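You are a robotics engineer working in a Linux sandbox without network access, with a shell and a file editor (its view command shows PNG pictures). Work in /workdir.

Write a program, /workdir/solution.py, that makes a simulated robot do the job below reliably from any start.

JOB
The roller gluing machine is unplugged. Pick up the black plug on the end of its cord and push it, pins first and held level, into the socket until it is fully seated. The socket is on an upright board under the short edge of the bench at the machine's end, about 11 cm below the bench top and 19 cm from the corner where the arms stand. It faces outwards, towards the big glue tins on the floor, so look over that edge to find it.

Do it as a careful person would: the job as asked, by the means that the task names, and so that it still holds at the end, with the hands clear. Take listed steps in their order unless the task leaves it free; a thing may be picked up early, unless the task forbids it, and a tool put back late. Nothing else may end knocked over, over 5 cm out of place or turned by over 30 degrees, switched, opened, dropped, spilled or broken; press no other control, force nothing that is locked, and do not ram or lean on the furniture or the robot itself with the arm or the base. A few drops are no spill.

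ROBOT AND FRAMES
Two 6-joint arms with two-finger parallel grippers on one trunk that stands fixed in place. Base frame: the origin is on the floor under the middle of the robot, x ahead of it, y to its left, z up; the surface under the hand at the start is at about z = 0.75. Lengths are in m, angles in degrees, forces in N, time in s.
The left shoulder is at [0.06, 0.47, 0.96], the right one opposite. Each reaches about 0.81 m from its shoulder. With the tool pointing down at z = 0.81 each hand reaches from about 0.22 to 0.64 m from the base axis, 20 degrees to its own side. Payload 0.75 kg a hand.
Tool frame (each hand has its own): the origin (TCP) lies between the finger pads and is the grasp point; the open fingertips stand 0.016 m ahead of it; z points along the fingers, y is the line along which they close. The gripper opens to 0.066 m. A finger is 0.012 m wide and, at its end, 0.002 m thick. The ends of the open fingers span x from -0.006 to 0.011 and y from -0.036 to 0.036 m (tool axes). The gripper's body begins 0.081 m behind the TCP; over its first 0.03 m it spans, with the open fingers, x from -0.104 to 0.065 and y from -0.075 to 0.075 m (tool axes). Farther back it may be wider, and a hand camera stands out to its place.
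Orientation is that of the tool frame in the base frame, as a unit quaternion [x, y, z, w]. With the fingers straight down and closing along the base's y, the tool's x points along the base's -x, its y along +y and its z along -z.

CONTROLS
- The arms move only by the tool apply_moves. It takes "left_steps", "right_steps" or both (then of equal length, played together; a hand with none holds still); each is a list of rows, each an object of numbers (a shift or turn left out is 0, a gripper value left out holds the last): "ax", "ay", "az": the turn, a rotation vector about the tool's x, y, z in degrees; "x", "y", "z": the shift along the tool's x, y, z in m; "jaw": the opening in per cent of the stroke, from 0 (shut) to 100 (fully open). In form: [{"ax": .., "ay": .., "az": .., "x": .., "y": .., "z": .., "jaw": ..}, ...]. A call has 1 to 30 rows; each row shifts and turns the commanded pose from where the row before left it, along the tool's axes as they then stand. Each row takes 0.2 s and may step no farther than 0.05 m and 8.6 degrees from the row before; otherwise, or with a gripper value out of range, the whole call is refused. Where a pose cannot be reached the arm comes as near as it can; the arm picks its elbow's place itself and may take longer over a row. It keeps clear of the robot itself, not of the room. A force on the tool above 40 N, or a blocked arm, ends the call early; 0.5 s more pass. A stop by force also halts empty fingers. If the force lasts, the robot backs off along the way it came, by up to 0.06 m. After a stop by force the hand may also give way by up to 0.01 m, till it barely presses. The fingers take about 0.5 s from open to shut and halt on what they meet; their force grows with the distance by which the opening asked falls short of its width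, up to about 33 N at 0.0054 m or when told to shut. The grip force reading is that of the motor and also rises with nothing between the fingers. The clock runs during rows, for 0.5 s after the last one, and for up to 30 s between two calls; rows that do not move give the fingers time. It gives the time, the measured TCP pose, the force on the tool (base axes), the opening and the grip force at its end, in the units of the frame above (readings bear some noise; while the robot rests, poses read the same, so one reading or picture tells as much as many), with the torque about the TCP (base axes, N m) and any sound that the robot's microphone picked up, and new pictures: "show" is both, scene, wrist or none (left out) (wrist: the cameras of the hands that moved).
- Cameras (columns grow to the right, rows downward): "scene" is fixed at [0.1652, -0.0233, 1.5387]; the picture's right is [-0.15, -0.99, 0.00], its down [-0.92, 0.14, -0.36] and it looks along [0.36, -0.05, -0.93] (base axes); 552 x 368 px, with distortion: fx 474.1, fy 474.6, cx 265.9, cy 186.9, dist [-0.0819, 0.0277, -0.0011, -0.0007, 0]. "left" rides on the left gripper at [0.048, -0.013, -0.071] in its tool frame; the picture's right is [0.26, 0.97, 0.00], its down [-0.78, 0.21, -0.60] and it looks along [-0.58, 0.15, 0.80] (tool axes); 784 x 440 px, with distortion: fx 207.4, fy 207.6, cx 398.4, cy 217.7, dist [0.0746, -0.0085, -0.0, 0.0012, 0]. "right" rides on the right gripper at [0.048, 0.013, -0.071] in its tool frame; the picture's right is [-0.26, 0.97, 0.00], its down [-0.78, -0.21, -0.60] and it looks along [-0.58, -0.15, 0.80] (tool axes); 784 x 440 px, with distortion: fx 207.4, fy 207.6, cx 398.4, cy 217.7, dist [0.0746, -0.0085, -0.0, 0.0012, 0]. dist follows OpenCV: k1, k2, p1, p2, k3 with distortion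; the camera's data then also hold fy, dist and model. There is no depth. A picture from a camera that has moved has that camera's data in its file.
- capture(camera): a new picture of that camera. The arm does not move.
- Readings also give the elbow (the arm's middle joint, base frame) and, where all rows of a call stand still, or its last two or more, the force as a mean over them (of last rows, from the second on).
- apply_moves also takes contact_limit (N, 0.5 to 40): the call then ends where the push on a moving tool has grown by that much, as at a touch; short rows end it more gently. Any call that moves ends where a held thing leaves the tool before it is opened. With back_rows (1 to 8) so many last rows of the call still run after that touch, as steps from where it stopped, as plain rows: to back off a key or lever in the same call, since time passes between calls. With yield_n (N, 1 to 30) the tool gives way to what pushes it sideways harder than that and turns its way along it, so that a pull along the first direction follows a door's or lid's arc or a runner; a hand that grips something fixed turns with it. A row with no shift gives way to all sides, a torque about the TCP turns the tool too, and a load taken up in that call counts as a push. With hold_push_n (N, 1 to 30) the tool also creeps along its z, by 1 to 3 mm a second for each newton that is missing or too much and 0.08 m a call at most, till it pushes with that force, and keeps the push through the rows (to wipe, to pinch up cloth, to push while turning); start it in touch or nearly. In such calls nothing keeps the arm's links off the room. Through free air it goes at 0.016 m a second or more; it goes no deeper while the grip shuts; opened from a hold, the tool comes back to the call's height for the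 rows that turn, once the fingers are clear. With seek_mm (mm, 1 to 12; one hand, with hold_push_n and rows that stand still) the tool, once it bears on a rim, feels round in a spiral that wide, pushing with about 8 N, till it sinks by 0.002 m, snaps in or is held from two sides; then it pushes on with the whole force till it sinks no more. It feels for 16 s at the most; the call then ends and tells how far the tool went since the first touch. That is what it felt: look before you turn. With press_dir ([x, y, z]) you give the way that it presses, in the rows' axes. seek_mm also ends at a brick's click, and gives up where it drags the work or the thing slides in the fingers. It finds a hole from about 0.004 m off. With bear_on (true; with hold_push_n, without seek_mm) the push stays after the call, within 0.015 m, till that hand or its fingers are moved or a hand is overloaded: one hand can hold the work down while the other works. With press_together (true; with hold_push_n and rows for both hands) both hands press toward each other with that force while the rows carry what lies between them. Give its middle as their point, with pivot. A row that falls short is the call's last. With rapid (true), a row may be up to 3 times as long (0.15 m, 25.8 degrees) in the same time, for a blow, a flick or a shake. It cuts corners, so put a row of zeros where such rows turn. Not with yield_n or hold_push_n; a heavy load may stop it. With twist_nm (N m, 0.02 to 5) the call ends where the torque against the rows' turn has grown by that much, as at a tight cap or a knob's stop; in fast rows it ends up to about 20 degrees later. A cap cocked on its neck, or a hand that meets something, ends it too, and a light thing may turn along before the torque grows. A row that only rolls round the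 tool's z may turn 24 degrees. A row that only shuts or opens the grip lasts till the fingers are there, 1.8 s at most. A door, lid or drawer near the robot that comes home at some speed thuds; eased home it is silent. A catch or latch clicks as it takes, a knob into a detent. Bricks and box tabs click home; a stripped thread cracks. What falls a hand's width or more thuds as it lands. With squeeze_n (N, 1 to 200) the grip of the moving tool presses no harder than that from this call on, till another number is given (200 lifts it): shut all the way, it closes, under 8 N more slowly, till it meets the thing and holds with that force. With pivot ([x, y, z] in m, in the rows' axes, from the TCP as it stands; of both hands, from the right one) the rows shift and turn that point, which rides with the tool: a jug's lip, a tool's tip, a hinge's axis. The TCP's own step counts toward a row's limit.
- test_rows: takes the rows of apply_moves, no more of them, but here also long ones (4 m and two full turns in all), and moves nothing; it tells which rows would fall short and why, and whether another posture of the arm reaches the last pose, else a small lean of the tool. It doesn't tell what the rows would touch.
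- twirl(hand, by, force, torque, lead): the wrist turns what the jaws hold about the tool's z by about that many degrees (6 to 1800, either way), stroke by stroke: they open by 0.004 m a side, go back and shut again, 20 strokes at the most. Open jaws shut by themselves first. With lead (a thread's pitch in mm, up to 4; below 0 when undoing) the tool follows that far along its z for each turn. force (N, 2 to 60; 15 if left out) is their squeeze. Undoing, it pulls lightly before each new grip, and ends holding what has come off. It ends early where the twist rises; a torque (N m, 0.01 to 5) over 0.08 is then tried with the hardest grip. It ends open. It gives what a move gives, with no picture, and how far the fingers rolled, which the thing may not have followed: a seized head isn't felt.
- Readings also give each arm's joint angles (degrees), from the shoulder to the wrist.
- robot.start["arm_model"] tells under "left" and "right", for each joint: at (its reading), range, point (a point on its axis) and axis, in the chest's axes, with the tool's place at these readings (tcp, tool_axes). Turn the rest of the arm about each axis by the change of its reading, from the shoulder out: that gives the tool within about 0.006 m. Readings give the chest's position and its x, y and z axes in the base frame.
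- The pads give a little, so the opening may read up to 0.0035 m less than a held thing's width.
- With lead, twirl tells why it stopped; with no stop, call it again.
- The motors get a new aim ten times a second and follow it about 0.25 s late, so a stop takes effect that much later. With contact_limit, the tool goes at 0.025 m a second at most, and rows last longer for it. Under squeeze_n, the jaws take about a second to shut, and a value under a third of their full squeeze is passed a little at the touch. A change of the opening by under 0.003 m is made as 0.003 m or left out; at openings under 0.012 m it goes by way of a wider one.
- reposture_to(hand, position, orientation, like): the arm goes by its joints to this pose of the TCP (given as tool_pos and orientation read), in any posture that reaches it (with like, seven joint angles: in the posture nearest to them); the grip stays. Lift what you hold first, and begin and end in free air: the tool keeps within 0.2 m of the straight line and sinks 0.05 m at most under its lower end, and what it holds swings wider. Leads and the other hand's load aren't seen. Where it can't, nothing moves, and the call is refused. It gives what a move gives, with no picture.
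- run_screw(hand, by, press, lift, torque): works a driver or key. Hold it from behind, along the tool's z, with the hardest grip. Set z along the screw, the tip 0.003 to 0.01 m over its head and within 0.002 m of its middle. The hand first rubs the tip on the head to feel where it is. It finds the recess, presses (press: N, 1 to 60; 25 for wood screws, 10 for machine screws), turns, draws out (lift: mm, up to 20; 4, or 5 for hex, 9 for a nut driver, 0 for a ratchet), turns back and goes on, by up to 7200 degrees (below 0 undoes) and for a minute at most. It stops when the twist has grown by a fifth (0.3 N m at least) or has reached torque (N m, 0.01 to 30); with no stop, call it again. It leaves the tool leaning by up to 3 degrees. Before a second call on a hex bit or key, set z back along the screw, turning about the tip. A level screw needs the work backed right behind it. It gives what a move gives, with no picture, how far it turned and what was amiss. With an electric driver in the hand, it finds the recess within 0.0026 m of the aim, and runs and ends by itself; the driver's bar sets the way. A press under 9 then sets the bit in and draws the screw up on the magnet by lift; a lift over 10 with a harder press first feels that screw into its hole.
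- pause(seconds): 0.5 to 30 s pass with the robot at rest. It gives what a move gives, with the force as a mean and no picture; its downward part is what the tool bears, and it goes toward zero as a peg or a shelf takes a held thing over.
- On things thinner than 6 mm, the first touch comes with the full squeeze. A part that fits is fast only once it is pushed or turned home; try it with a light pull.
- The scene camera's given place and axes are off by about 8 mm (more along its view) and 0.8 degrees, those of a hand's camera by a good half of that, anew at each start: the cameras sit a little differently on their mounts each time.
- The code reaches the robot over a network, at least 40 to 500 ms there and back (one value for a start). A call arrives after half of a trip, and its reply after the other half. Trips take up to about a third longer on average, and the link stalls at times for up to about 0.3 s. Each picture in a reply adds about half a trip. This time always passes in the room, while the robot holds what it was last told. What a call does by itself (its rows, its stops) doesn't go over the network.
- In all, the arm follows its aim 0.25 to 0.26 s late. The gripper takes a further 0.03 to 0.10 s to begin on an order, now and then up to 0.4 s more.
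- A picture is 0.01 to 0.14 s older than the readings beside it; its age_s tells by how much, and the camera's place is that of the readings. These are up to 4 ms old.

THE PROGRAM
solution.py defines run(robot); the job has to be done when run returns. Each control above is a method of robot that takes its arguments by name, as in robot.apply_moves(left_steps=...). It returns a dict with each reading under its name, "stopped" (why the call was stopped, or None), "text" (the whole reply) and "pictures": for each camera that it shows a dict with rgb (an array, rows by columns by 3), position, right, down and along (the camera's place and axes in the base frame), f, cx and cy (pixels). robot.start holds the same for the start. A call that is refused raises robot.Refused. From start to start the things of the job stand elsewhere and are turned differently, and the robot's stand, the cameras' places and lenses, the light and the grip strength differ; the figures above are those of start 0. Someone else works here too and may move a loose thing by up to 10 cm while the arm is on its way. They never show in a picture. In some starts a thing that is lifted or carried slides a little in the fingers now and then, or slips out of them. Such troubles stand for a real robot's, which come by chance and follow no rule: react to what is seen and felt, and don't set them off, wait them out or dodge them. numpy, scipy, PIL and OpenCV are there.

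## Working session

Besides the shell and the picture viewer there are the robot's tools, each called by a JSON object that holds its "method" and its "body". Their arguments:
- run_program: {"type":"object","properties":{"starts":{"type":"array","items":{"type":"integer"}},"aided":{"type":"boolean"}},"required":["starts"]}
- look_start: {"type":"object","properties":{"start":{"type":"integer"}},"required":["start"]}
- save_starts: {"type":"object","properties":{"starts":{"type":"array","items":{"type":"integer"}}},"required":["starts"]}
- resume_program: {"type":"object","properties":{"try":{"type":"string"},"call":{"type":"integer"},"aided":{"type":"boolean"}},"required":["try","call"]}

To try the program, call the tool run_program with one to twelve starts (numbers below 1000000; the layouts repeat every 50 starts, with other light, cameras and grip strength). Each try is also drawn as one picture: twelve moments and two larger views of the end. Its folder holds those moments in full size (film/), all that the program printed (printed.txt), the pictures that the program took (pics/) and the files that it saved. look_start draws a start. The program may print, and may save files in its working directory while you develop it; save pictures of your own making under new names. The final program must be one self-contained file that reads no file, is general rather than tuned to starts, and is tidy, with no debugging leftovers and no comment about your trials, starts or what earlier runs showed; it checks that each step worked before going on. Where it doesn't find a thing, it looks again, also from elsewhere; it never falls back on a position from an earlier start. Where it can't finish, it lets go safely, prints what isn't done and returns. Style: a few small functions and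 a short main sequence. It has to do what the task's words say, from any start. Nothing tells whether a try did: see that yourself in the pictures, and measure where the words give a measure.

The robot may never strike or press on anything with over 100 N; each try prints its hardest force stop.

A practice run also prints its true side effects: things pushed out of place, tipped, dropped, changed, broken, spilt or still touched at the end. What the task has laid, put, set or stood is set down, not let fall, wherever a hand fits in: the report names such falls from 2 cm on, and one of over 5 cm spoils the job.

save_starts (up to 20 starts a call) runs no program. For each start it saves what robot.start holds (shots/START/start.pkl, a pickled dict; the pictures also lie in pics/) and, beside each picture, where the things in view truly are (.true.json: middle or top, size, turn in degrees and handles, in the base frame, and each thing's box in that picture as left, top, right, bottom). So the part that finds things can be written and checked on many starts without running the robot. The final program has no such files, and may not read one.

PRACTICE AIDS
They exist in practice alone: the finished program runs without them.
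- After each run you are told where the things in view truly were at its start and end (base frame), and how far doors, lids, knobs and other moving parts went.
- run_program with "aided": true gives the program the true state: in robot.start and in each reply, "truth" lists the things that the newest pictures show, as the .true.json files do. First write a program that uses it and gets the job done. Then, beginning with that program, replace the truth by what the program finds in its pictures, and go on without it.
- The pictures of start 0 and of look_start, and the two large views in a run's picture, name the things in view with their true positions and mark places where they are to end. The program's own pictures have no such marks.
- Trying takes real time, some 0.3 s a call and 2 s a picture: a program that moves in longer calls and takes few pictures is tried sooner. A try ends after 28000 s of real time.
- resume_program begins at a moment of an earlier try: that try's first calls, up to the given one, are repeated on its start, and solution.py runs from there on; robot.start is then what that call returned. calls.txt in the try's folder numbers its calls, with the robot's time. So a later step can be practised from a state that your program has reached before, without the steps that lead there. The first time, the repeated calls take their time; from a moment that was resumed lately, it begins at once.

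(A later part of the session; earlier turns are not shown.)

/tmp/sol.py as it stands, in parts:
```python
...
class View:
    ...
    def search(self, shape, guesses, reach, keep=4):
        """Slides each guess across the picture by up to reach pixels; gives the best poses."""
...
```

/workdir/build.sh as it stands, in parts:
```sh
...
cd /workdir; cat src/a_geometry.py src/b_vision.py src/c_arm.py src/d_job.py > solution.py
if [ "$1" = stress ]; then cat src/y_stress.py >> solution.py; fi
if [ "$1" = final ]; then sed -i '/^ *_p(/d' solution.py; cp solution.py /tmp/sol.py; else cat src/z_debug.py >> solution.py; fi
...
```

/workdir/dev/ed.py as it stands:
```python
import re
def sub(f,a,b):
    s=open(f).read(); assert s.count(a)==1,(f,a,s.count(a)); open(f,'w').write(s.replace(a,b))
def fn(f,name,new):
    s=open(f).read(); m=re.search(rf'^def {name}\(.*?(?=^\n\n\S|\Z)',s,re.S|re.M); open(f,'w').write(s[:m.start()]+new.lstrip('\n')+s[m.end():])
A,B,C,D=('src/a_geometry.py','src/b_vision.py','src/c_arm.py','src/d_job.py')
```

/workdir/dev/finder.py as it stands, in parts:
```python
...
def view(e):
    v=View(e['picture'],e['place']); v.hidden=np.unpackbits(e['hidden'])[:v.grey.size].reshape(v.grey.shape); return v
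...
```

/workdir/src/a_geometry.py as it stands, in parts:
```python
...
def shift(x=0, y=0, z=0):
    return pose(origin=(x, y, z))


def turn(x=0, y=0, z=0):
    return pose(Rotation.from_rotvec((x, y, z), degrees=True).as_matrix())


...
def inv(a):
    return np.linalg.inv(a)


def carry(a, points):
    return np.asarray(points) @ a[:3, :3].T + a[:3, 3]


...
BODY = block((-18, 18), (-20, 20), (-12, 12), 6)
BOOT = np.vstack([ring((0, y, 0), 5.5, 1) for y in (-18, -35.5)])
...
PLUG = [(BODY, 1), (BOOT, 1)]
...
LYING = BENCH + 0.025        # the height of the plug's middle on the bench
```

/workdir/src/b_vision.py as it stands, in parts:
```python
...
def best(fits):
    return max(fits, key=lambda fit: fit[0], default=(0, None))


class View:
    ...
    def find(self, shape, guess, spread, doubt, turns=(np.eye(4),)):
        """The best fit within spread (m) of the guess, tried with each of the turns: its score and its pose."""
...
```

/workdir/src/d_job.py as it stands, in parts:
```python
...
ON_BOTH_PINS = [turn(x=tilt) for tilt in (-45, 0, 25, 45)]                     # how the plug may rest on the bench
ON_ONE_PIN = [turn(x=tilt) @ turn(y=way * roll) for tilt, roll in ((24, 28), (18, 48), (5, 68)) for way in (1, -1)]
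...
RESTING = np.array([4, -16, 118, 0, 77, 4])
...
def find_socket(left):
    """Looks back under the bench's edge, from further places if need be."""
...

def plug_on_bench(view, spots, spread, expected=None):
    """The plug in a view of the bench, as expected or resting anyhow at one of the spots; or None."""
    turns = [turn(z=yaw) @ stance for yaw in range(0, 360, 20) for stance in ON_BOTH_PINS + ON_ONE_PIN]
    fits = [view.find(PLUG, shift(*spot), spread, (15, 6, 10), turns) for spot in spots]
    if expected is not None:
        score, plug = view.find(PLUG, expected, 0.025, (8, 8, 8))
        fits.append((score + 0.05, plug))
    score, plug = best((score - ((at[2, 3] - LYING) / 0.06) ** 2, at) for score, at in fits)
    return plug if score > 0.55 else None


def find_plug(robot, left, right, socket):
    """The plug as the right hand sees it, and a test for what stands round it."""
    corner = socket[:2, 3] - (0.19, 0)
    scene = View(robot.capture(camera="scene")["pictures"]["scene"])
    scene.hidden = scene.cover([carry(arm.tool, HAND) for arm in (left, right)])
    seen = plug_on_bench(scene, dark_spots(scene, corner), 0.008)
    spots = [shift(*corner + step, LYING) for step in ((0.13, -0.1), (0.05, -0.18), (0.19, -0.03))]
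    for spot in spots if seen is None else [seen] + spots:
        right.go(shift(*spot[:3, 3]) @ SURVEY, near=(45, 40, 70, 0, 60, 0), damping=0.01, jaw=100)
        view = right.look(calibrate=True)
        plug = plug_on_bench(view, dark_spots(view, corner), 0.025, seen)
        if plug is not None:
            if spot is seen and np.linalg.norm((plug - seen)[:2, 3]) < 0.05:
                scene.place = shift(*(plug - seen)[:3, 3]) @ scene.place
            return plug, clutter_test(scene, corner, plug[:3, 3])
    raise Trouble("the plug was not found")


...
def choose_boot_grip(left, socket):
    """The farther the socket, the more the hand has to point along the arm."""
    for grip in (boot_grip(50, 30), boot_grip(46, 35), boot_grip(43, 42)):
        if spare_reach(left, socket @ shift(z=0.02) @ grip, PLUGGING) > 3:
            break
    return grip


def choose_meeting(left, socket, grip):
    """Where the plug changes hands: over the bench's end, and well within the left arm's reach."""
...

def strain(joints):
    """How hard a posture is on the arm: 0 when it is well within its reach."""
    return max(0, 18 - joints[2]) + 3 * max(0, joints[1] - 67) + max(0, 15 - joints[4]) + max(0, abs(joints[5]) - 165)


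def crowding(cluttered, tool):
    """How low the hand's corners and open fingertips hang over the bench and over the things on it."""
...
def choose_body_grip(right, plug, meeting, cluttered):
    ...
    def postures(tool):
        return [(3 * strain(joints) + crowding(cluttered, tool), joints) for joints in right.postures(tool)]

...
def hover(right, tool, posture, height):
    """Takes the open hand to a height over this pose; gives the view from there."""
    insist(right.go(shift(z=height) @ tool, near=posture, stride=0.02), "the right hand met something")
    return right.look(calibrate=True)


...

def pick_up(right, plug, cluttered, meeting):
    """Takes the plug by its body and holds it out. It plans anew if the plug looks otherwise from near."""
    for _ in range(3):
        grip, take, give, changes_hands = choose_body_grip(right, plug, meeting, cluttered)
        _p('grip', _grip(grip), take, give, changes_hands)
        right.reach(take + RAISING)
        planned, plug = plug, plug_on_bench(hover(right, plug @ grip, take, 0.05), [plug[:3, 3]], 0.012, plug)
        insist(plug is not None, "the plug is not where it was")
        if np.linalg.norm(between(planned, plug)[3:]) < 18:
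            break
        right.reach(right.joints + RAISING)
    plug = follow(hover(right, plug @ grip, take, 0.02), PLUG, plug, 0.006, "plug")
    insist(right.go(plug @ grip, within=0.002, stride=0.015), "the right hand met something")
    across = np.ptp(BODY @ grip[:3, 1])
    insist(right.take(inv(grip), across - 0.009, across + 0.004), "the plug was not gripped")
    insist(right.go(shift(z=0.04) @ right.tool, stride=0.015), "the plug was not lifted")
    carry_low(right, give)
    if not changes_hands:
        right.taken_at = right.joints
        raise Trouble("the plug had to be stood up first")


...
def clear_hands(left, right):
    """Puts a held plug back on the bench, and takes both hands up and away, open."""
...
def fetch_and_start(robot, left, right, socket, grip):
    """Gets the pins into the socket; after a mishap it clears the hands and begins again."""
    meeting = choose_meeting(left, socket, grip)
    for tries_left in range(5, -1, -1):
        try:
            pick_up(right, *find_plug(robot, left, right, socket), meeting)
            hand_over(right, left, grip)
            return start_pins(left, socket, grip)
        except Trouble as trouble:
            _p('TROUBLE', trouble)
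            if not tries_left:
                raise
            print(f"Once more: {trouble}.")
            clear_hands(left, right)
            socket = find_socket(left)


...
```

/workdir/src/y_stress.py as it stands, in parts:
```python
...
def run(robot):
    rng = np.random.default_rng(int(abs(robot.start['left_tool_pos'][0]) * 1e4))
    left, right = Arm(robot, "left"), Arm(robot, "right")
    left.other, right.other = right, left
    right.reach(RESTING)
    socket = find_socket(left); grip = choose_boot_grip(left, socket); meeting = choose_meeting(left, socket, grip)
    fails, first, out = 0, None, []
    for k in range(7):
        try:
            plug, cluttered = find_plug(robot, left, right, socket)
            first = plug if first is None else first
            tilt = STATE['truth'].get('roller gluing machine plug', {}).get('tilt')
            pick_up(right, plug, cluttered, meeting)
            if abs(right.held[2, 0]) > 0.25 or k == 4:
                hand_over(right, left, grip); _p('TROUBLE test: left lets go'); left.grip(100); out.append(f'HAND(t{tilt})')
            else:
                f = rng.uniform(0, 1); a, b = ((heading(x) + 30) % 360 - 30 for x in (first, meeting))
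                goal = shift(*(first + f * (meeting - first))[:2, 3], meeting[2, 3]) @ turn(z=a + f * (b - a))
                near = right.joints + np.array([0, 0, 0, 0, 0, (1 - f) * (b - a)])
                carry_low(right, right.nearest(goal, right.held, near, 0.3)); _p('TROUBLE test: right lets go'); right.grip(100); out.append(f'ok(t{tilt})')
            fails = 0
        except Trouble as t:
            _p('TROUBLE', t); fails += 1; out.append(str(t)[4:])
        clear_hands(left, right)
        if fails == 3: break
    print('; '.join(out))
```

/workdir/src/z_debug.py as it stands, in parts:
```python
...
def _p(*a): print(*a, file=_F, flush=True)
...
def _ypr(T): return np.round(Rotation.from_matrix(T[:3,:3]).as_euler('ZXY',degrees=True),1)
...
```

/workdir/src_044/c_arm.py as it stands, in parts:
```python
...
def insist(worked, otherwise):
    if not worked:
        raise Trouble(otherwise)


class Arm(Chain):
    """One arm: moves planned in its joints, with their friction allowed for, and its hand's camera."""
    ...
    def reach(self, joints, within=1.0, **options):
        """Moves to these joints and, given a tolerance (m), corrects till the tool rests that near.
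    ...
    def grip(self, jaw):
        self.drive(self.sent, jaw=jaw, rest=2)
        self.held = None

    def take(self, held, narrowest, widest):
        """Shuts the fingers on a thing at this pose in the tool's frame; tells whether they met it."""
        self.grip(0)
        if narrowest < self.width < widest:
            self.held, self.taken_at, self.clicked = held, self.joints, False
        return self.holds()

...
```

{"method": "run_program", "body": {"starts": [33,37,30,3,20,11], "aided": true}}

```text
start 33: the program ran to its end; ended at 399 s after 204 calls; force stops 0; side effects: none; picture: runs/046_start33/film.png
truly, at the start (base frame, m): roller gluing machine plug middle [0.407, -0.079, 0.771], turned 175.0 degrees; socket middle [0.53, -0.002, 0.64], turned -180.0 degrees
truly, at the end (base frame, m): roller gluing machine plug middle [0.415, -0.036, 0.769], turned 169.0 degrees; white work tray middle [0.665, -0.385, 0.765], turned 90.0 degrees; batch card middle [0.652, -0.57, 0.759], turned 99.0 degrees; glued block of batch cards middle [0.648, -0.575, 0.755], turned 92.0 degrees
ok(t4); ok(t31); ok(t13); ok(t26); HAND(t22); ok(t8); ok(t26)

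start 37: the program ran to its end; ended at 583 s after 274 calls; force stops 0; side effects: none; picture: runs/046_start37/film.png
truly, at the start (base frame, m): roller gluing machine plug middle [0.582, -0.006, 0.771], turned 119.0 degrees; socket middle [0.53, 0.048, 0.64], turned -180.0 degrees; wooden mallet middle [0.795, -0.266, 0.804], turned 151.0 degrees; white work tray middle [0.665, -0.335, 0.765], turned 90.0 degrees; tangle of rubber bands middle [0.715, -0.07, 0.769], turned 105.0 degrees; tangle of rubber bands middle [0.737, -0.153, 0.769], turned 105.0 degrees; tangle of rubber bands middle [0.759, -0.234, 0.769], turned 105.0 degrees
truly, at the end (base frame, m): roller gluing machine plug middle [0.455, 0.023, 0.771], turned 154.0 degrees; batch card middle [0.652, -0.52, 0.759], turned 99.0 degrees; glued block of batch cards middle [0.648, -0.525, 0.755], turned 92.0 degrees; white work tray middle [0.665, -0.335, 0.765], turned 90.0 degrees; rubber stamp middle [0.645, -0.65, 0.79], turned 90.0 degrees
ok(t1); HAND(t53); HAND(t48); ok(t47); HAND(t50); plug left the right hand; HAND(t48)

start 30: the program ran to its end; ended at 367 s after 207 calls; force stops 2, the hardest at 40 N; side effects: none; picture: runs/046_start30/film.png
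truly, at the start (base frame, m): roller gluing machine plug middle [0.395, -0.012, 0.766], turned -153.0 degrees; socket middle [0.48, -0.002, 0.64], turned -180.0 degrees; wooden mallet middle [0.744, -0.316, 0.804], turned 151.0 degrees; white work tray middle [0.615, -0.385, 0.765], turned 90.0 degrees; tangle of rubber bands middle [0.687, -0.204, 0.769], turned 105.0 degrees; tangle of rubber bands middle [0.665, -0.12, 0.769], turned 105.0 degrees; tangle of rubber bands middle [0.709, -0.285, 0.769], turned 105.0 degrees; rubber band tin middle [0.716, -0.195, 0.769], turned 105.0 degrees; tangle of rubber bands middle [0.745, -0.187, 0.769], turned 105.0 degrees; tangle of rubber bands middle [0.723, -0.105, 0.769], turned 105.0 degrees; tangle of rubber bands middle [0.767, -0.269, 0.769], turned 105.0 degrees; glue pot lid middle [0.77, -0.409, 0.834], turned 90.0 degrees; yellow glue pot middle [0.77, -0.409, 0.793], turned 90.0 degrees; yellow pull ring middle [0.721, -0.459, 0.752], turned 98.0 degrees; batch card middle [0.602, -0.57, 0.759], turned 99.0 degrees; glued block of batch cards middle [0.598, -0.575, 0.755], turned 92.0 degrees
truly, at the end (base frame, m): roller gluing machine plug middle [0.403, -0.067, 0.771], turned -164.0 degrees; socket middle [0.48, -0.002, 0.64], turned -180.0 degrees; white work tray middle [0.615, -0.385, 0.765], turned 90.0 degrees; batch card middle [0.602, -0.57, 0.759], turned 99.0 degrees; glued block of batch cards middle [0.598, -0.575, 0.755], turned 92.0 degrees; wooden mallet middle [0.744, -0.316, 0.804], turned 151.0 degrees; rubber stamp middle [0.595, -0.7, 0.79], turned 90.0 degrees
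ok(t45); ok(t14); ok(t25); ok(t31); plug left the right hand; ok(t45); ok(t31)

start 3: the program ran to its end; ended at 217 s after 81 calls; force stops 0; side effects: none; picture: runs/046_start3/film.png
truly, at the start (base frame, m): roller gluing machine plug middle [0.443, -0.06, 0.766], turned -55.0 degrees; socket middle [0.48, -0.002, 0.64], turned -180.0 degrees; wooden mallet middle [0.744, -0.316, 0.804], turned 151.0 degrees; roller gluing machine cord middle [0.576, 0.002, 0.661]; tangle of rubber bands middle [0.665, -0.12, 0.769], turned 105.0 degrees
truly, at the end (base frame, m): roller gluing machine plug middle [0.436, -0.091, 0.766], turned -67.0 degrees; socket middle [0.48, -0.002, 0.64], turned -180.0 degrees; white work tray middle [0.615, -0.385, 0.765], turned 90.0 degrees; batch card middle [0.602, -0.57, 0.759], turned 99.0 degrees; glued block of batch cards middle [0.598, -0.575, 0.755], turned 92.0 degrees; wooden mallet middle [0.744, -0.316, 0.804], turned 151.0 degrees; rubber stamp middle [0.595, -0.7, 0.79], turned 90.0 degrees
plug had to be stood up first; plug had to be stood up first; plug had to be stood up first

start 20: the program ran to its end; ended at 398 s after 183 calls; force stops 0; side effects: none; picture: runs/046_start20/film.png
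truly, at the start (base frame, m): roller gluing machine plug middle [0.31, -0.077, 0.769], turned -84.0 degrees; socket middle [0.43, -0.002, 0.64], turned -180.0 degrees; wooden mallet middle [0.694, -0.316, 0.804], turned 151.0 degrees; white work tray middle [0.565, -0.385, 0.765], turned 90.0 degrees; tangle of rubber bands middle [0.637, -0.204, 0.769], turned 105.0 degrees; tangle of rubber bands middle [0.659, -0.285, 0.769], turned 105.0 degrees; tangle of rubber bands middle [0.615, -0.12, 0.769], turned 105.0 degrees; rubber band tin middle [0.666, -0.195, 0.769], turned 105.0 degrees; glue pot lid middle [0.72, -0.409, 0.834], turned 90.0 degrees; tangle of rubber bands middle [0.695, -0.187, 0.769], turned 105.0 degrees; tangle of rubber bands middle [0.717, -0.269, 0.769], turned 105.0 degrees; roller gluing machine cord middle [0.501, -0.002, 0.67]; tangle of rubber bands middle [0.673, -0.105, 0.769], turned 105.0 degrees; yellow glue pot middle [0.72, -0.409, 0.793], turned 90.0 degrees; yellow pull ring middle [0.671, -0.459, 0.752], turned 98.0 degrees; batch card middle [0.552, -0.57, 0.759], turned 99.0 degrees
truly, at the end (base frame, m): roller gluing machine plug middle [0.365, -0.08, 0.77], turned -76.0 degrees; socket middle [0.43, -0.002, 0.64], turned -180.0 degrees; white work tray middle [0.565, -0.385, 0.765], turned 90.0 degrees; batch card middle [0.552, -0.57, 0.759], turned 99.0 degrees; glued block of batch cards middle [0.548, -0.575, 0.755], turned 92.0 degrees; wooden mallet middle [0.694, -0.316, 0.804], turned 151.0 degrees; rubber stamp middle [0.545, -0.7, 0.79], turned 90.0 degrees; yellow pull ring middle [0.671, -0.459, 0.752], turned 98.0 degrees; glue pot lid middle [0.72, -0.409, 0.834], turned 90.0 degrees; tangle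 of rubber bands middle [0.659, -0.285, 0.769], turned 105.0 degrees; tally sheet middle [0.687, -0.557, 0.764], its own corners [[0.772, -0.627, 0.763], [0.781, -0.5, 0.764], [0.602, -0.487, 0.764], [0.593, -0.615, 0.763]], 100% lying open; yellow glue pot middle [0.72, -0.409, 0.793], turned 90.0 degrees
plug left the right hand; ok(t30); ok(t30); ok(t30); plug left the right hand; plug had to be stood up first; ok(t30)

start 11: the program ran to its end; ended at 509 s after 252 calls; force stops 0; side effects: none; picture: runs/046_start11/film.png
truly, at the start (base frame, m): roller gluing machine plug middle [0.457, -0.192, 0.77], turned 68.0 degrees; socket middle [0.43, -0.052, 0.64], turned -180.0 degrees; wooden mallet middle [0.694, -0.366, 0.804], turned 151.0 degrees; white work tray middle [0.565, -0.435, 0.765], turned 90.0 degrees; tangle of rubber bands middle [0.659, -0.335, 0.769], turned 105.0 degrees; tangle of rubber bands middle [0.637, -0.254, 0.769], turned 105.0 degrees; tangle of rubber bands middle [0.615, -0.17, 0.769], turned 105.0 degrees; glue pot lid middle [0.72, -0.459, 0.834], turned 90.0 degrees; rubber band tin middle [0.666, -0.245, 0.769], turned 105.0 degrees; batch card middle [0.552, -0.62, 0.759], turned 99.0 degrees; glued block of batch cards middle [0.548, -0.625, 0.755], turned 92.0 degrees; tangle of rubber bands middle [0.695, -0.237, 0.769], turned 105.0 degrees; tangle of rubber bands middle [0.717, -0.319, 0.769], turned 105.0 degrees; yellow pull ring middle [0.671, -0.509, 0.752], turned 98.0 degrees; yellow glue pot middle [0.72, -0.459, 0.793], turned 90.0 degrees; tangle of rubber bands middle [0.673, -0.155, 0.769], turned 105.0 degrees
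truly, at the end (base frame, m): roller gluing machine plug middle [0.322, -0.087, 0.769], turned 148.0 degrees; white work tray middle [0.565, -0.435, 0.765], turned 90.0 degrees; wooden mallet middle [0.694, -0.366, 0.804], turned 151.0 degrees; batch card middle [0.552, -0.62, 0.759], turned 99.0 degrees; glued block of batch cards middle [0.548, -0.625, 0.755], turned 92.0 degrees; tangle of rubber bands middle [0.659, -0.335, 0.769], turned 105.0 degrees; glue pot lid middle [0.72, -0.459, 0.834], turned 90.0 degrees; yellow pull ring middle [0.671, -0.509, 0.752], turned 98.0 degrees; rubber stamp middle [0.545, -0.75, 0.79], turned 90.0 degrees; tangle of rubber bands middle [0.637, -0.254, 0.769], turned 105.0 degrees; yellow glue pot middle [0.72, -0.459, 0.793], turned 90.0 degrees
ok(t25); ok(t2); ok(t2); HAND(t67); HAND(t62); HAND(t61); HAND(t62)
```

```bash
cd /workdir && cat > dev/stress.sh <<'E'
#!/bin/sh
# one line per pick-up: last fit, grip, widths, outcome
python - "$@" <<'P'
import glob,re,sys
for r in sorted(sum([glob.glob(f'runs/{p}*') for p in sys.argv[1:]],[])):
    print('==',r); g=f=''; w=[]; ng=0
    for l in open(r+'/debug.txt'):
        if l.startswith('grip'): g=re.sub(r'\.\d','',re.sub(r' +',' ',l[5:].strip())); ng+=1
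        if 'pick_up>follow plug' in l: f=re.sub(r'\.\d*(?=[ \]])','',re.sub(r' +',' ',re.sub(r' d \[.*s\)','',l.split(' at ')[1].strip()))); f=l.split(' at ')[0][-4:]+f
        m=re.search(r' right p\[ *\S+ +\S+ +(\d+).* w([\d.]+)',l)
        if m and 'pick_up' in l and float(m[2])<60: w.append(f'{float(m[2]):.1f}@{int(m[1])-750}')
        if '!!' in l and 'held thing' not in l and 'thud' not in l and 'snap' not in l: w.append('!!'+l.split()[2][-28:]+':'+' '.join(l.split()[9:12]))
        if l.startswith('TROUBLE') or 'start_pins' in l and g: print(f,'|',ng,g,'|',*w,'|',l[8:40].strip() if l[0]=='T' else 'on'); g=f=''; w=[]; ng=0
P
E
sh dev/stress.sh 046
```

```text
== runs/046_start11
0.82[ 461 -192 779] [67 24 -1 ] T[ 457 -192 770] y68 t25 | 1 lean 45 side -0 flip 1 [ 42 35 95 -29 43 86] [ 27 27 112 64. 50 -125] True | 35.2@38 35.2@76 35.0@76 35.0@76 35.0@76 | test: right lets go
0.84[ 442 -187 781] [116 -0 0] T[ 443 -188 771] y117 t2 | 1 lean 20 side -0 flip 1 [ 37. 28 108 -5 23 15] [ 38 24 105 26 45. -84] True | 35.0@38 35.0@72 35.0@74 35.0@77 35.0@77 | test: right lets go
0.84[ 438 -185 782] [118 -3 0] T[ 441 -186 771] y119 t2 | 1 lean 20 side -0 flip 1 [ 37 27 110 -10 19 18] [ 38 24 105 26 45. -84] True | 35.0@39 35.0@75 35.0@76 35.0@77 35.2@75 | test: right lets go
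0.86[344 -92 771] [132 3 67] T[350 -98 769] y141 t67 | 1 lean 15 side -70 flip 1 [ 52 31 102 2 35 8] [ 35 42 81 33 95 -75] True | 24.0@28 23.8@62 23.8@90 23.8@93 23.8@92 | test: left lets go
0.86[329 -75 773] [138 7 62] T[336 -80 770] y154 t62 | 1 lean 30 side -70 flip 1 [ 53 28 111 16 17 -7] [ 30 40 90 44 89 -81] True | 24.2@32 24.2@64 24.0@90 24.0@92 23.6@92 | test: left lets go
0.86[333 -72 773] [138 8 61] T[340 -77 770] y154 t61 | 1 lean 30 side -70 flip 1 [ 52. 29 107 19 23 -8] [ 30 40 90 44 89 -81] True | 24.0@31 23.6@62 23.6@89 23.6@93 23.6@92 | test: left lets go
0.85[318 -78 774] [129 7 62] T[325 -84 770] y144 t62 | 1 lean 30 side -70 flip 1 [ 57 27 114 -5. 15 24] [ 30 40 90 44 89 -81] True | 23.8@32 23.8@67 23.8@92 23.8@92 23.6@91 | test: left lets go
== runs/046_start20
0.83[308 -87 778] [-87 25 -1 ] T[310 -77 769] y-84 t30 | 1 lean 20 side -0 flip 1 [ 58 32 100. -6 43 -120] [ 44 30. 95 24. 46 -75] True | 35.0@39 0.0@79 | the plug left the right hand
0.87[303 -96 779 ] [-96 25 -1] T[305 -87 769] y-93 t30 | 1 lean 20 side -0 flip 1 [ 58 33 97 -7 49 -108] [ 44 30. 95 24. 46 -75] True | 35.0@37 35.0@74 35.0@78 35.0@79 35.0@76 | test: right lets go
0.86[ 307 -103 778] [-99 25 -1] T[310 -94 769] y-96 t30 | 1 lean 20 side -0 flip 1 [ 56 33 98 -5 48 -110] [ 44 30. 95 24. 46 -75] True | 35.0@36 35.0@74 35.0@76 35.0@77 35.0@75 | test: right lets go
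0.86[ 310 -103 778] [-98 26 -1] T[312 -95 769] y-95 t30 | 1 lean 20 side -0 flip 1 [ 56 33 97 -5 49 -110] [ 44 30. 95 24. 46 -75] True | 35.0@35 35.0@73 35.0@77 35.0@75 35.0@76 | test: right lets go
0.80[361 -85 780] [90 41 22] T[354 -83 769] y-72 t42 | 1 lean 30 side -25 flip 1 [50 44 78 1 62 58] [ 38 37 87 38 63 -82] True | 41.0@38 0.0@74 | the plug left the right hand
0.80[379 -80 780] [-84 -40 -18] T[372 -77 769] y-69 t42 | 1 lean -30 side -0 flip 1 [ 48 55 57 3 82 -162] [ 60 24 117 -90. 19 -67. ] False | 35.0@34 35.0@72 35.0@74 35.0@75 35.0@77 | the plug had to be stood up firs
0.85[332 -85 778] [-73 25 -0] T[333 -74 769] y-69 t30 | 1 lean 20 side -0 flip 1 [ 59 32 102 -21 35 -119] [ 44 30. 95 24. 46 -75] True | 35.0@35 35.0@73 35.0@75 35.0@75 35.0@74 | test: right lets go
== runs/046_start3
0.73[450 -59 772] [-54 -47 -2] T[443 -60 766] y-55 t45 | 1 lean -45 side -0 flip -1 [46 56 56 1 64 11] [ 51 29 118 -147 27 160] False | 35.0@24 35.0@51 35.0@73 35.0@88 35.0@79 | the plug had to be stood up firs
0.74[446 -90 772] [-66 -46 -2] T[438 -89 766] y-67 t45 | 1 lean -45 side -0 flip -1 [45 54 58 -1 70 20] [ 55 30 115 -125 31 147] False | 35.1@24 35.1@54 36.6@71 35.7@75 35.7@77 | the plug had to be stood up firs
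0.74[448 -88 772 ] [-68 -46 -3] T[440 -87 766] y-68 t45 | 1 lean -45 side -0 flip -1 [45 55 56 -2 71 22. ] [ 55 31. 115 -123 31 146] False | 35.0@23 35.0@51 35.0@72 35.0@75 35.0@78 | the plug had to be stood up firs
== runs/046_start30
0.83[391 -10 770] [-150 43 -1] T[395 -12 766] y-153 t45 | 1 lean 30 side -0 flip -1 [ 58. 66. 33 -11 89. 124] [35 35 90 37 49 87. ] True | 35.2@35 35.2@70 35.2@76 35.2@78 35.2@77 | test: right lets go
0.86[399 -58 780] [-162 11 -1] T[400 -59 771] y-164 t14 | 1 lean 20 side -0 flip 1 [ 49 43 76 2 55. -56] [ 40 35 85 22 52 -77] True | 35.0@38 35.0@70 35.0@75 35.0@76 35.0@76 | test: right lets go
0.82[393 -40 778] [-161 22 -1] T[395 -41 770] y-163 t25 | 1 lean 20 side -0 flip 1 [ 53 51 61 -5 68 -51] [ 40 35 85 22 52 -77] True | 35.2@37 35.2@74 35.2@77 35.2@77 35.2@79 | test: right lets go
0.84[381 -29 776 ] [-161 29 -3] T[383 -31 769] y-164 t31 | 1 lean 20 side -0 flip 1 [ 57. 57 50 -9. 79 -46] [ 40 35 85 22 52 -77] True | 35.2@34 35.2@63 35.2@75 35.2@77 35.2@78 | test: right lets go
0.77[377 -6 771] [-150 43 -4] T[380 -10 766] y-154 t45 | 1 lean 30 side -0 flip 1 [ 59 65 35 -10 88. -55] [ 36 35. 89 37 49 -91] True | 35.2@30 35.2@56 !!arry_low>reach>lead_to>drive:the force on 35.2@66 !!arry_low>reach>lead_to>drive:the force on 35.2@57 | the plug left the right hand
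0.79[377 -4 770] [-149 43 -4 ] T[381 -8 766] y-154 t45 | 1 lean 30 side -0 flip 1 [ 59 66 32 -10 89 -55] [ 36 35. 89 37 49 -91] True | 35.2@42 35.2@85 35.2@84 35.2@85 35.2@83 | test: right lets go
0.83[382 -29 776] [-161 29 -2] T[385 -31 769] y-164 t31 | 1 lean 20 side -0 flip 1 [ 56 56 51 -8 79. -47] [ 40 35 85 22 52 -77] True | 35.2@35 35.2@68 35.2@78 35.2@78 35.2@79 | test: right lets go
== runs/046_start33
0.86[406 -76 781] [171 3 0] T[407 -79 771] y175 t4 | 1 lean 20 side -0 flip 1 [ 44 38 87 15 42 -46] [ 35 48 60 20 65 -77] True | 35.2@39 35.2@73 35.2@77 35.0@77 35.0@75 | test: right lets go
0.83[417 -25 776] [164 31 -0] T[417 -31 769] y168 t31 | 1 lean 20 side -0 flip -1 [ 51 66 31 -1. 90 154] [ 34 48 61 20 64 101] True | 35.2@35 35.2@70 35.2@84 35.2@79 35.2@78 | test: right lets go
0.85[410 -58 780] [162 11 0] T[411 -62 771] y166 t13 | 1 lean 20 side -0 flip 1 [ 47 43 76 5 52. -28] [ 35 48 60 20 65 -77] True | 35.2@37 35.2@71 35.2@74 35.0@76 35.0@76 | test: right lets go
0.85[438 -34 778] [166 24 1] T[437 -41 770] y171 t26 | 1 lean 20 side -0 flip 1 [ 49 62 37 -1 83 -27] [ 35 48 60 20 65 -77] True | 35.0@34 35.0@67 35.0@74 35.0@77 35.0@77 | test: right lets go
0.84[471 -44 779] [171 20 -0] T[471 -49 770] y175 t22 | 1 lean 20 side -0 flip 1 [ 45 64. 35 1 81. -37] [ 35 48 60 20 65 -77] True | 35.2@37 35.0@64 35.0@85 35.0@81 35.0@80 | test: left lets go
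0.84[469 -70 781] [176 7 0] T[470 -73 771] y180 t8 | 1 lean 20 side -0 flip 1 [ 40 48 67 11 54 -51] [ 35 48 60 20 65 -77] True | 35.0@37 35.4@61 35.2@69 35.2@78 35.2@75 | test: right lets go
0.84[454 -34 778] [167 26 0] T[454 -40 770] y171 t26 | 1 lean 30 side -0 flip 1 [ 46 57 47 2 71 -30] [ 31 47 65 32 61 -87] True | 35.2@36 35.2@66 35.2@73 35.2@75 35.2@77 | test: right lets go
== runs/046_start37
0.79[582 -11 780] [114 2 -6] T[582 -6 771] y119 t1 | 1 lean 30 side -0 flip 1 [40 66 33 3 52 17] [ 36 52 56 31 63 -80] True | 35.0@38 35.0@79 35.0@84 35.0@87 35.0@82 | test: right lets go
0.81[472 17 771] [122 19 44 ] T[475 20 771] y147 t53 | 1 lean 45 side -25 flip 1 [ 57 60 50 -30 54 28] [ 31 63 41 48 79 -78] True | 41.5@29 41.5@58 41.5@73 41.5@76 41.5@73 | test: left lets go
0.87[456 20 774] [125 25 36] T[455 23 771] y150 t48 | 1 lean 45 side -25 flip 1 [ 56 58 50 -16 56 20] [ 31 63 41 48 79 -78] True | 41.7@34 41.7@75 41.7@76 41.7@77 41.7@73 | test: left lets go
0.86[455 19 772] [127 26 34] T[455 24 771] y152 t47 | 1 lean 45 side -12 flip 1 [ 58. 61 45 -22. 62 15. ] [ 31 56 54 48 69 -88] True | 37.6@30 37.6@61 37.6@77 37.6@79 37.4@72 | test: right lets go
0.84[481 18 772] [126 22 40] T[483 20 771] y151 t50 | 1 lean 45 side -25 flip 1 [ 55 61 45 -21 56 19] [ 31 63 41 48 79 -78] True | 41.1@31 41.1@76 41.1@80 41.1@76 41.1@73 | test: left lets go
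0.87[455 20 774 ] [128 26 34] T[455 23 771] y153 t47 | 1 lean 45 side -25 flip 1 [ 55 58 51. -14 55 18] [ 31 63 41 48 79 -78] True | 41.7@33 0.0@74 0.0@87 | the plug left the right hand
0.80[457 21 774] [127 24 37] T[460 21 771] y154 t48 | 1 lean 45 side -25 flip 1 [ 55 57 51 -15 54 16] [ 31 63 41 48 79 -78] True | 41.0@32 41.0@63 40.1@75 40.1@75 40.1@74 | test: left lets go
```

```bash
cd /workdir && grep -n -B6 -A8 "force on the tool" runs/046_start30/debug.txt | sed 's/reach>lead_to>drive//; s/>reach>lead_to//' | cut -c1-210
```

```text
168-c131 t240 #48 pick_up>hover>look tips 0.91 at [381.4  -6.6 787.8] [ 117.     2.3 -167.3] d [-0.  -3.4  6.9  0.2 -0.1 -0.3] (0.4s) 
169-c131 t240 #49 pick_up>follow plug 0.77 at [377.   -6.7 771.1] [-150.    43.4   -4.2] d [-0.7  1.4  1.   1.5 -0.2  0.4] (0.1s) T[380. -10. 766.] y-154.0 t45
170-  c132 pick_up>go right p[379.   -7.6 782.4] q[ 59.   66.   33.8 -10.2  89.9 -57.4] lag[ 0.3  0.7 -1.   0.3  0.6 -0.1] w66.0 F[-18.2 -31.9   2.8] {'stride': 0.015}
171-  c133 pick_up>go right p[378.1  -6.8 780.1] q[ 59.1  67.3  31.8 -10.2  91.2 -57.6] lag[ 0.3 -0.4  1.   0.4 -0.7  0.1] w66.0 F[-19.2 -33.    3. ] {'stride': 0.015}
172-  c134 pick_up>take>grip right p[378.2  -6.5 780.1] q[ 59.2  67.3  31.9 -10.5  91.1 -57.5] lag[ 0.2 -0.4  0.9  0.6 -0.6  0. ] w35.2 F[5.4 7.7 4.2] {'jaw': 0, 'rest': 2}
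173-  c135 pick_up>go right p[376.9 -11.  806.6] q[ 59.2  65.3  30.9 -10.8  95.2 -58.2] lag[ 0.2 -2.3 -0.8  0.3  0.3 -0.2] w35.2 F[ 2.9  3.5 -9.2] {'stride': 0.015}
174:  !! 136 pick_up>carry_low> stopped in row 3 (right hand): the force on the tool passed its limit at 40 N (the readings are from after the stop); the commanded pose is now the measured one None []
175-  c136 pick_up>carry_low right p[378.8 -10.6 816.5] q[ 58.1  62.1  34.8  -7.9  92.5 -60.6] lag[0. 0. 0. 0. 0. 0.] w35.2 F[-20.3 -29.4  -1.1] {'stride': 0.02}
176:  !! 137 pick_up>carry_low> stopped in row 3 (right hand): the force on the tool passed its limit at 40 N (the readings are from after the stop); the commanded pose is now the measured one None []
177-  c137 pick_up>carry_low right p[380.8 -17.3 807.2] q[ 55.7  59.2  42.   -2.8  86.9 -63.8] lag[0. 0. 0. 0. 0. 0.] w35.2 F[-19.  -27.8  -0.9] {'stride': 0.02}
178-TROUBLE the plug left the right hand
179-  c138 clear_hands>grip left p[330.3 448.2 997.7] q[  3.9 -15.7 118.7   1.   76.2   3.3] lag[ 0.  0. -0. -0. -0.  0.] w29.9 F[-2.1 -0.9 -2.3] {'jaw': 45, 'rest': 2}
180-  c139 clear_hands>go left p[ 329.6  447.9 1044.8] q[  4.  -18.4 112.    1.   83.7   3.3] lag[ 0.1 -1.2 -0.7 -0.   0.4  0. ] w29.9 F[  2.2   1.4 -10. ] {'stride': 0.015}
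181-  c140 clear_hands left p[ 304.5  449.8 1100.6] q[  3.9 -30.6 111.9   1.1  84.2   3.2] lag[ 0.1 -0.8 -0.5 -0.1 -0.1  0.1] w29.9 F[ 2.5 -1.  -8.7] 
182-  c141 clear_hands left p[ 331.   451.1 1005.7] q[  3.8 -16.1 117.5   0.3  77.6   3.5] lag[ 0.6  1.   0.4 -0.3 -0.5  0.5] w29.9 F[0.7 0.8 6.4] 
183-  c142 clear_hands>set_down right p[384.1   8.4 838.5] q[ 59.5  62.1  30.4 -10.6  92.1 -57.9] lag[-0.1 -0.9  1.3  0.2 -0.9  0.3] w35.2 F[-18.6 -32.7  -1.9] {'stride': 0.02}
184-  c143 clear_hands>set_down>go right p[379.3  -3.5 783.2] q[ 59.4  67.6  30.5 -10.9  91.5 -57.4] lag[-0.4 -0.8  2.1  0.4 -1.2 -0.1] w35.2 F[-0.4  1.   3.5] {'stride': 0.01}
```

```bash
cd /workdir && python - <<'E'
exec(open('dev/ed.py').read())
fn(D,'strain','''
def strain(joints):
    """How hard a posture is on the arm: 0 when it is well within its reach."""
    _, shoulder, elbow, _, wrist, roll = joints
    return np.maximum(0, (shoulder - 67, 45 - elbow, 18 - elbow, 15 - wrist, abs(roll) - 165)) @ (9, 0.6, 3, 3, 3)
''')
sub(D,"3 * strain(joints)","strain(joints)")
sub(D,'''    across = np.ptp(BODY @ grip[:3, 1])
    insist(right.take(inv(grip), across - 0.009, across + 0.004), "the plug was not gripped")
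''','''    across = np.abs(grip[:3, 1]) @ np.ptp(BODY, axis=0)
    insist(right.take(inv(grip), 0.022, across + 0.004), "the plug was not gripped")
''')
fn(D,'plug_on_bench','''
def plug_on_bench(view, corner, spots, spread, expected=None):
    """The plug in a view of the bench, as expected or resting anyhow at one of the spots; or None.
    Steeply tipped, it looks the same end for end, but its boot can only point down over the bench's edge."""
    turns = [turn(z=yaw) @ stance for yaw in range(0, 360, 20) for stance in ON_BOTH_PINS + ON_ONE_PIN]
    fits = [view.find(PLUG, shift(*spot), spread, (15, 6, 10), turns) for spot in spots]
    if expected is not None:
        score, plug = view.find(PLUG, expected, 0.025, (8, 8, 8))
        fits.append((score + 0.05, plug))
    score, plug = best((score - ((at[2, 3] - LYING) / 0.06) ** 2, at) for score, at in fits)
    if score < 0.55:
        return None
    boot_in_bench = plug[2, 1] > np.sin(np.radians(36)) and carry(plug, BOOT)[:, 1].max() < corner[1] - 0.008
    return plug @ turn(z=180 * boot_in_bench)
''')
sub(D,"def find_plug(robot, left, right, socket):","def find_plug(robot, left, right, corner):")
sub(D,"    corner = socket[:2, 3] - (0.19, 0)\n","")
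sub(D,"plug_on_bench(scene, dark_spots","plug_on_bench(scene, corner, dark_spots")
sub(D,"plug_on_bench(view, dark_spots","plug_on_bench(view, corner, dark_spots")
sub(D,"def pick_up(right, plug, cluttered, meeting):","def pick_up(right, plug, cluttered, corner, meeting):")
sub(D,'''        planned, plug = plug, plug_on_bench(hover(right, plug @ grip, take, 0.05), [plug[:3, 3]], 0.012, plug)
''','''        view = hover(right, plug @ grip, take, 0.05)
        planned, plug = plug, plug_on_bench(view, corner, [plug[:3, 3]], 0.012, plug)
''')
sub(D,"    meeting = choose_meeting(left, socket, grip)\n","    corner, meeting = socket[:2, 3] - (0.19, 0), choose_meeting(left, socket, grip)\n")
sub(D,"pick_up(right, *find_plug(robot, left, right, socket), meeting)","pick_up(right, *find_plug(robot, left, right, corner), corner, meeting)")
Y='src/y_stress.py'
sub(Y,"find_plug(robot, left, right, socket)","find_plug(robot, left, right, corner)")
sub(Y,"pick_up(right, plug, cluttered, meeting)","pick_up(right, plug, cluttered, corner, meeting)")
sub(Y,"    fails, first","    corner = socket[:2, 3] - (0.19, 0)\n    fails, first")
E
cat > /tmp/exp.py <<'E'


def run(robot):
    global destinations
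    left, right = Arm(robot, "left"), Arm(robot, "right")
    left.other, right.other = right, left
    right.reach(RESTING)
    socket = find_socket(left); grip = choose_boot_grip(left, socket); meeting = choose_meeting(left, socket, grip)
    corner = socket[:2, 3] - (0.19, 0); out = []
    for dx, dy, yaw in ((0, 0, -110), (0, 0, -20), (-0.05, 0, -150), (0, 0, 15), (0, -0.06, -60), (-0.04, -0.05, -110), (0, -0.06, -20), (0, 0, None)):
        def destinations(plug, meeting, lean, side, flip):
            return [(0, shift(dx, dy) @ shift(*meeting[:3, 3]) @ turn(z=yaw) @ turn(x=12), False)]
        try:
            plug, cluttered = find_plug(robot, left, right, corner)
            t = STATE['truth']['roller gluing machine plug']; out.append(f"{_ypr(plug).round()} T{t['yaw']:.0f}/{t['tilt']} | {dx},{dy},{yaw}:")
            if yaw is None: break
            pick_up(right, plug, cluttered, corner, meeting)
        except Trouble as t:
            _p('TROUBLE', t)
            if 'stood' not in str(t): out.append(str(t))
        clear_hands(left, right)
    print(*out)
E
cat src/a_geometry.py src/b_vision.py src/c_arm.py src/d_job.py /tmp/exp.py src/z_debug.py > solution.py
```

```text
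(no output)
```

{"method": "run_program", "body": {"starts": [3,8], "aided": true}}

```text
start 3: the program ran to its end; ended at 409 s after 181 calls; force stops 0; side effects: none; picture: runs/047_start3/film.png
truly, at the start (base frame, m): roller gluing machine plug middle [0.443, -0.06, 0.766], turned -55.0 degrees; socket middle [0.48, -0.002, 0.64], turned -180.0 degrees; wooden mallet middle [0.744, -0.316, 0.804], turned 151.0 degrees; roller gluing machine cord middle [0.576, 0.002, 0.661]; tangle of rubber bands middle [0.665, -0.12, 0.769], turned 105.0 degrees
truly, at the end (base frame, m): roller gluing machine plug middle [0.425, -0.144, 0.771], turned -32.0 degrees; socket middle [0.48, -0.002, 0.64], turned -180.0 degrees; wooden mallet middle [0.744, -0.316, 0.804], turned 151.0 degrees; tangle of rubber bands middle [0.665, -0.12, 0.769], turned 105.0 degrees; roller gluing machine cord middle [0.565, -0.022, 0.706]; white work tray middle [0.615, -0.385, 0.765], turned 90.0 degrees; tangle of rubber bands middle [0.687, -0.204, 0.769], turned 105.0 degrees; rubber band tin middle [0.716, -0.195, 0.769], turned 105.0 degrees; tangle of rubber bands middle [0.723, -0.105, 0.769], turned 105.0 degrees; tangle of rubber bands middle [0.745, -0.187, 0.769], turned 105.0 degrees; yellow pull ring middle [0.721, -0.459, 0.752], turned 98.0 degrees; yellow glue pot middle [0.77, -0.409, 0.793], turned 90.0 degrees
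[-54. -47.  -2.] T-55/45 | 0,0,-110: [-79. -46.  -4.] T-77/45 | 0,0,-20: [-39.  -1.  -2.] T-41/16 | -0.05,0,-150: [-68. -47.  -4.] T-67/45 | 0,0,15: [-22.  21.   2.] T-26/17 | 0,-0.06,-60: the plug left the right hand [-28.  22.  -1.] T-32/17 | -0.04,-0.05,-110: [-38.  -1.  -2.] T-40/16 | 0,-0.06,-20: [-35.  23.  20.] T-32/31 | 0,0,None:

start 8: the program ran to its end; ended at 359 s after 140 calls; force stops 0; side effects: none; picture: runs/047_start8/film.png
truly, at the start (base frame, m): roller gluing machine plug middle [0.396, -0.041, 0.766], turned -54.0 degrees; socket middle [0.48, -0.002, 0.64], turned -180.0 degrees; roller gluing machine cord middle [0.558, 0.003, 0.661]; wooden mallet middle [0.744, -0.316, 0.804], turned 151.0 degrees; tangle of rubber bands middle [0.665, -0.12, 0.769], turned 105.0 degrees
truly, at the end (base frame, m): roller gluing machine plug middle [0.423, -0.15, 0.771], turned 146.0 degrees; socket middle [0.48, -0.002, 0.64], turned -180.0 degrees; wooden mallet middle [0.744, -0.316, 0.804], turned 151.0 degrees; roller gluing machine cord middle [0.579, -0.04, 0.734]; tangle of rubber bands middle [0.665, -0.12, 0.769], turned 105.0 degrees; white work tray middle [0.615, -0.385, 0.765], turned 90.0 degrees; tangle of rubber bands middle [0.687, -0.204, 0.769], turned 105.0 degrees; tangle of rubber bands middle [0.709, -0.285, 0.769], turned 105.0 degrees; rubber band tin middle [0.716, -0.195, 0.769], turned 105.0 degrees; tangle of rubber bands middle [0.723, -0.105, 0.769], turned 105.0 degrees; tangle of rubber bands middle [0.745, -0.187, 0.769], turned 105.0 degrees; tangle of rubber bands middle [0.767, -0.269, 0.769], turned 105.0 degrees; glue pot lid middle [0.77, -0.409, 0.834], turned 90.0 degrees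; batch card middle [0.602, -0.57, 0.759], turned 99.0 degrees; yellow pull ring middle [0.721, -0.459, 0.752], turned 98.0 degrees; glued block of batch cards middle [0.598, -0.575, 0.755], turned 92.0 degrees
[-57. -46. -10.] T-54/45 | 0,0,-110: [-97. -40. -10.] T-96/45 | 0,0,-20: [96. -4. -3.] T146/180 | -0.05,0,-150: the plug is not where it was [96. -4. -3.] T146/180 | 0,0,15: the plug is not where it was [105.   3. -65.] T146/180 | 0,-0.06,-60: the plug is not where it was [119.  14. -49.] T146/180 | -0.04,-0.05,-110: the plug is not where it was [-28.  -3.  -6.] T146/180 | 0,-0.06,-20: [-28.  -4.  -5.] T146/180 | 0,0,None:
```

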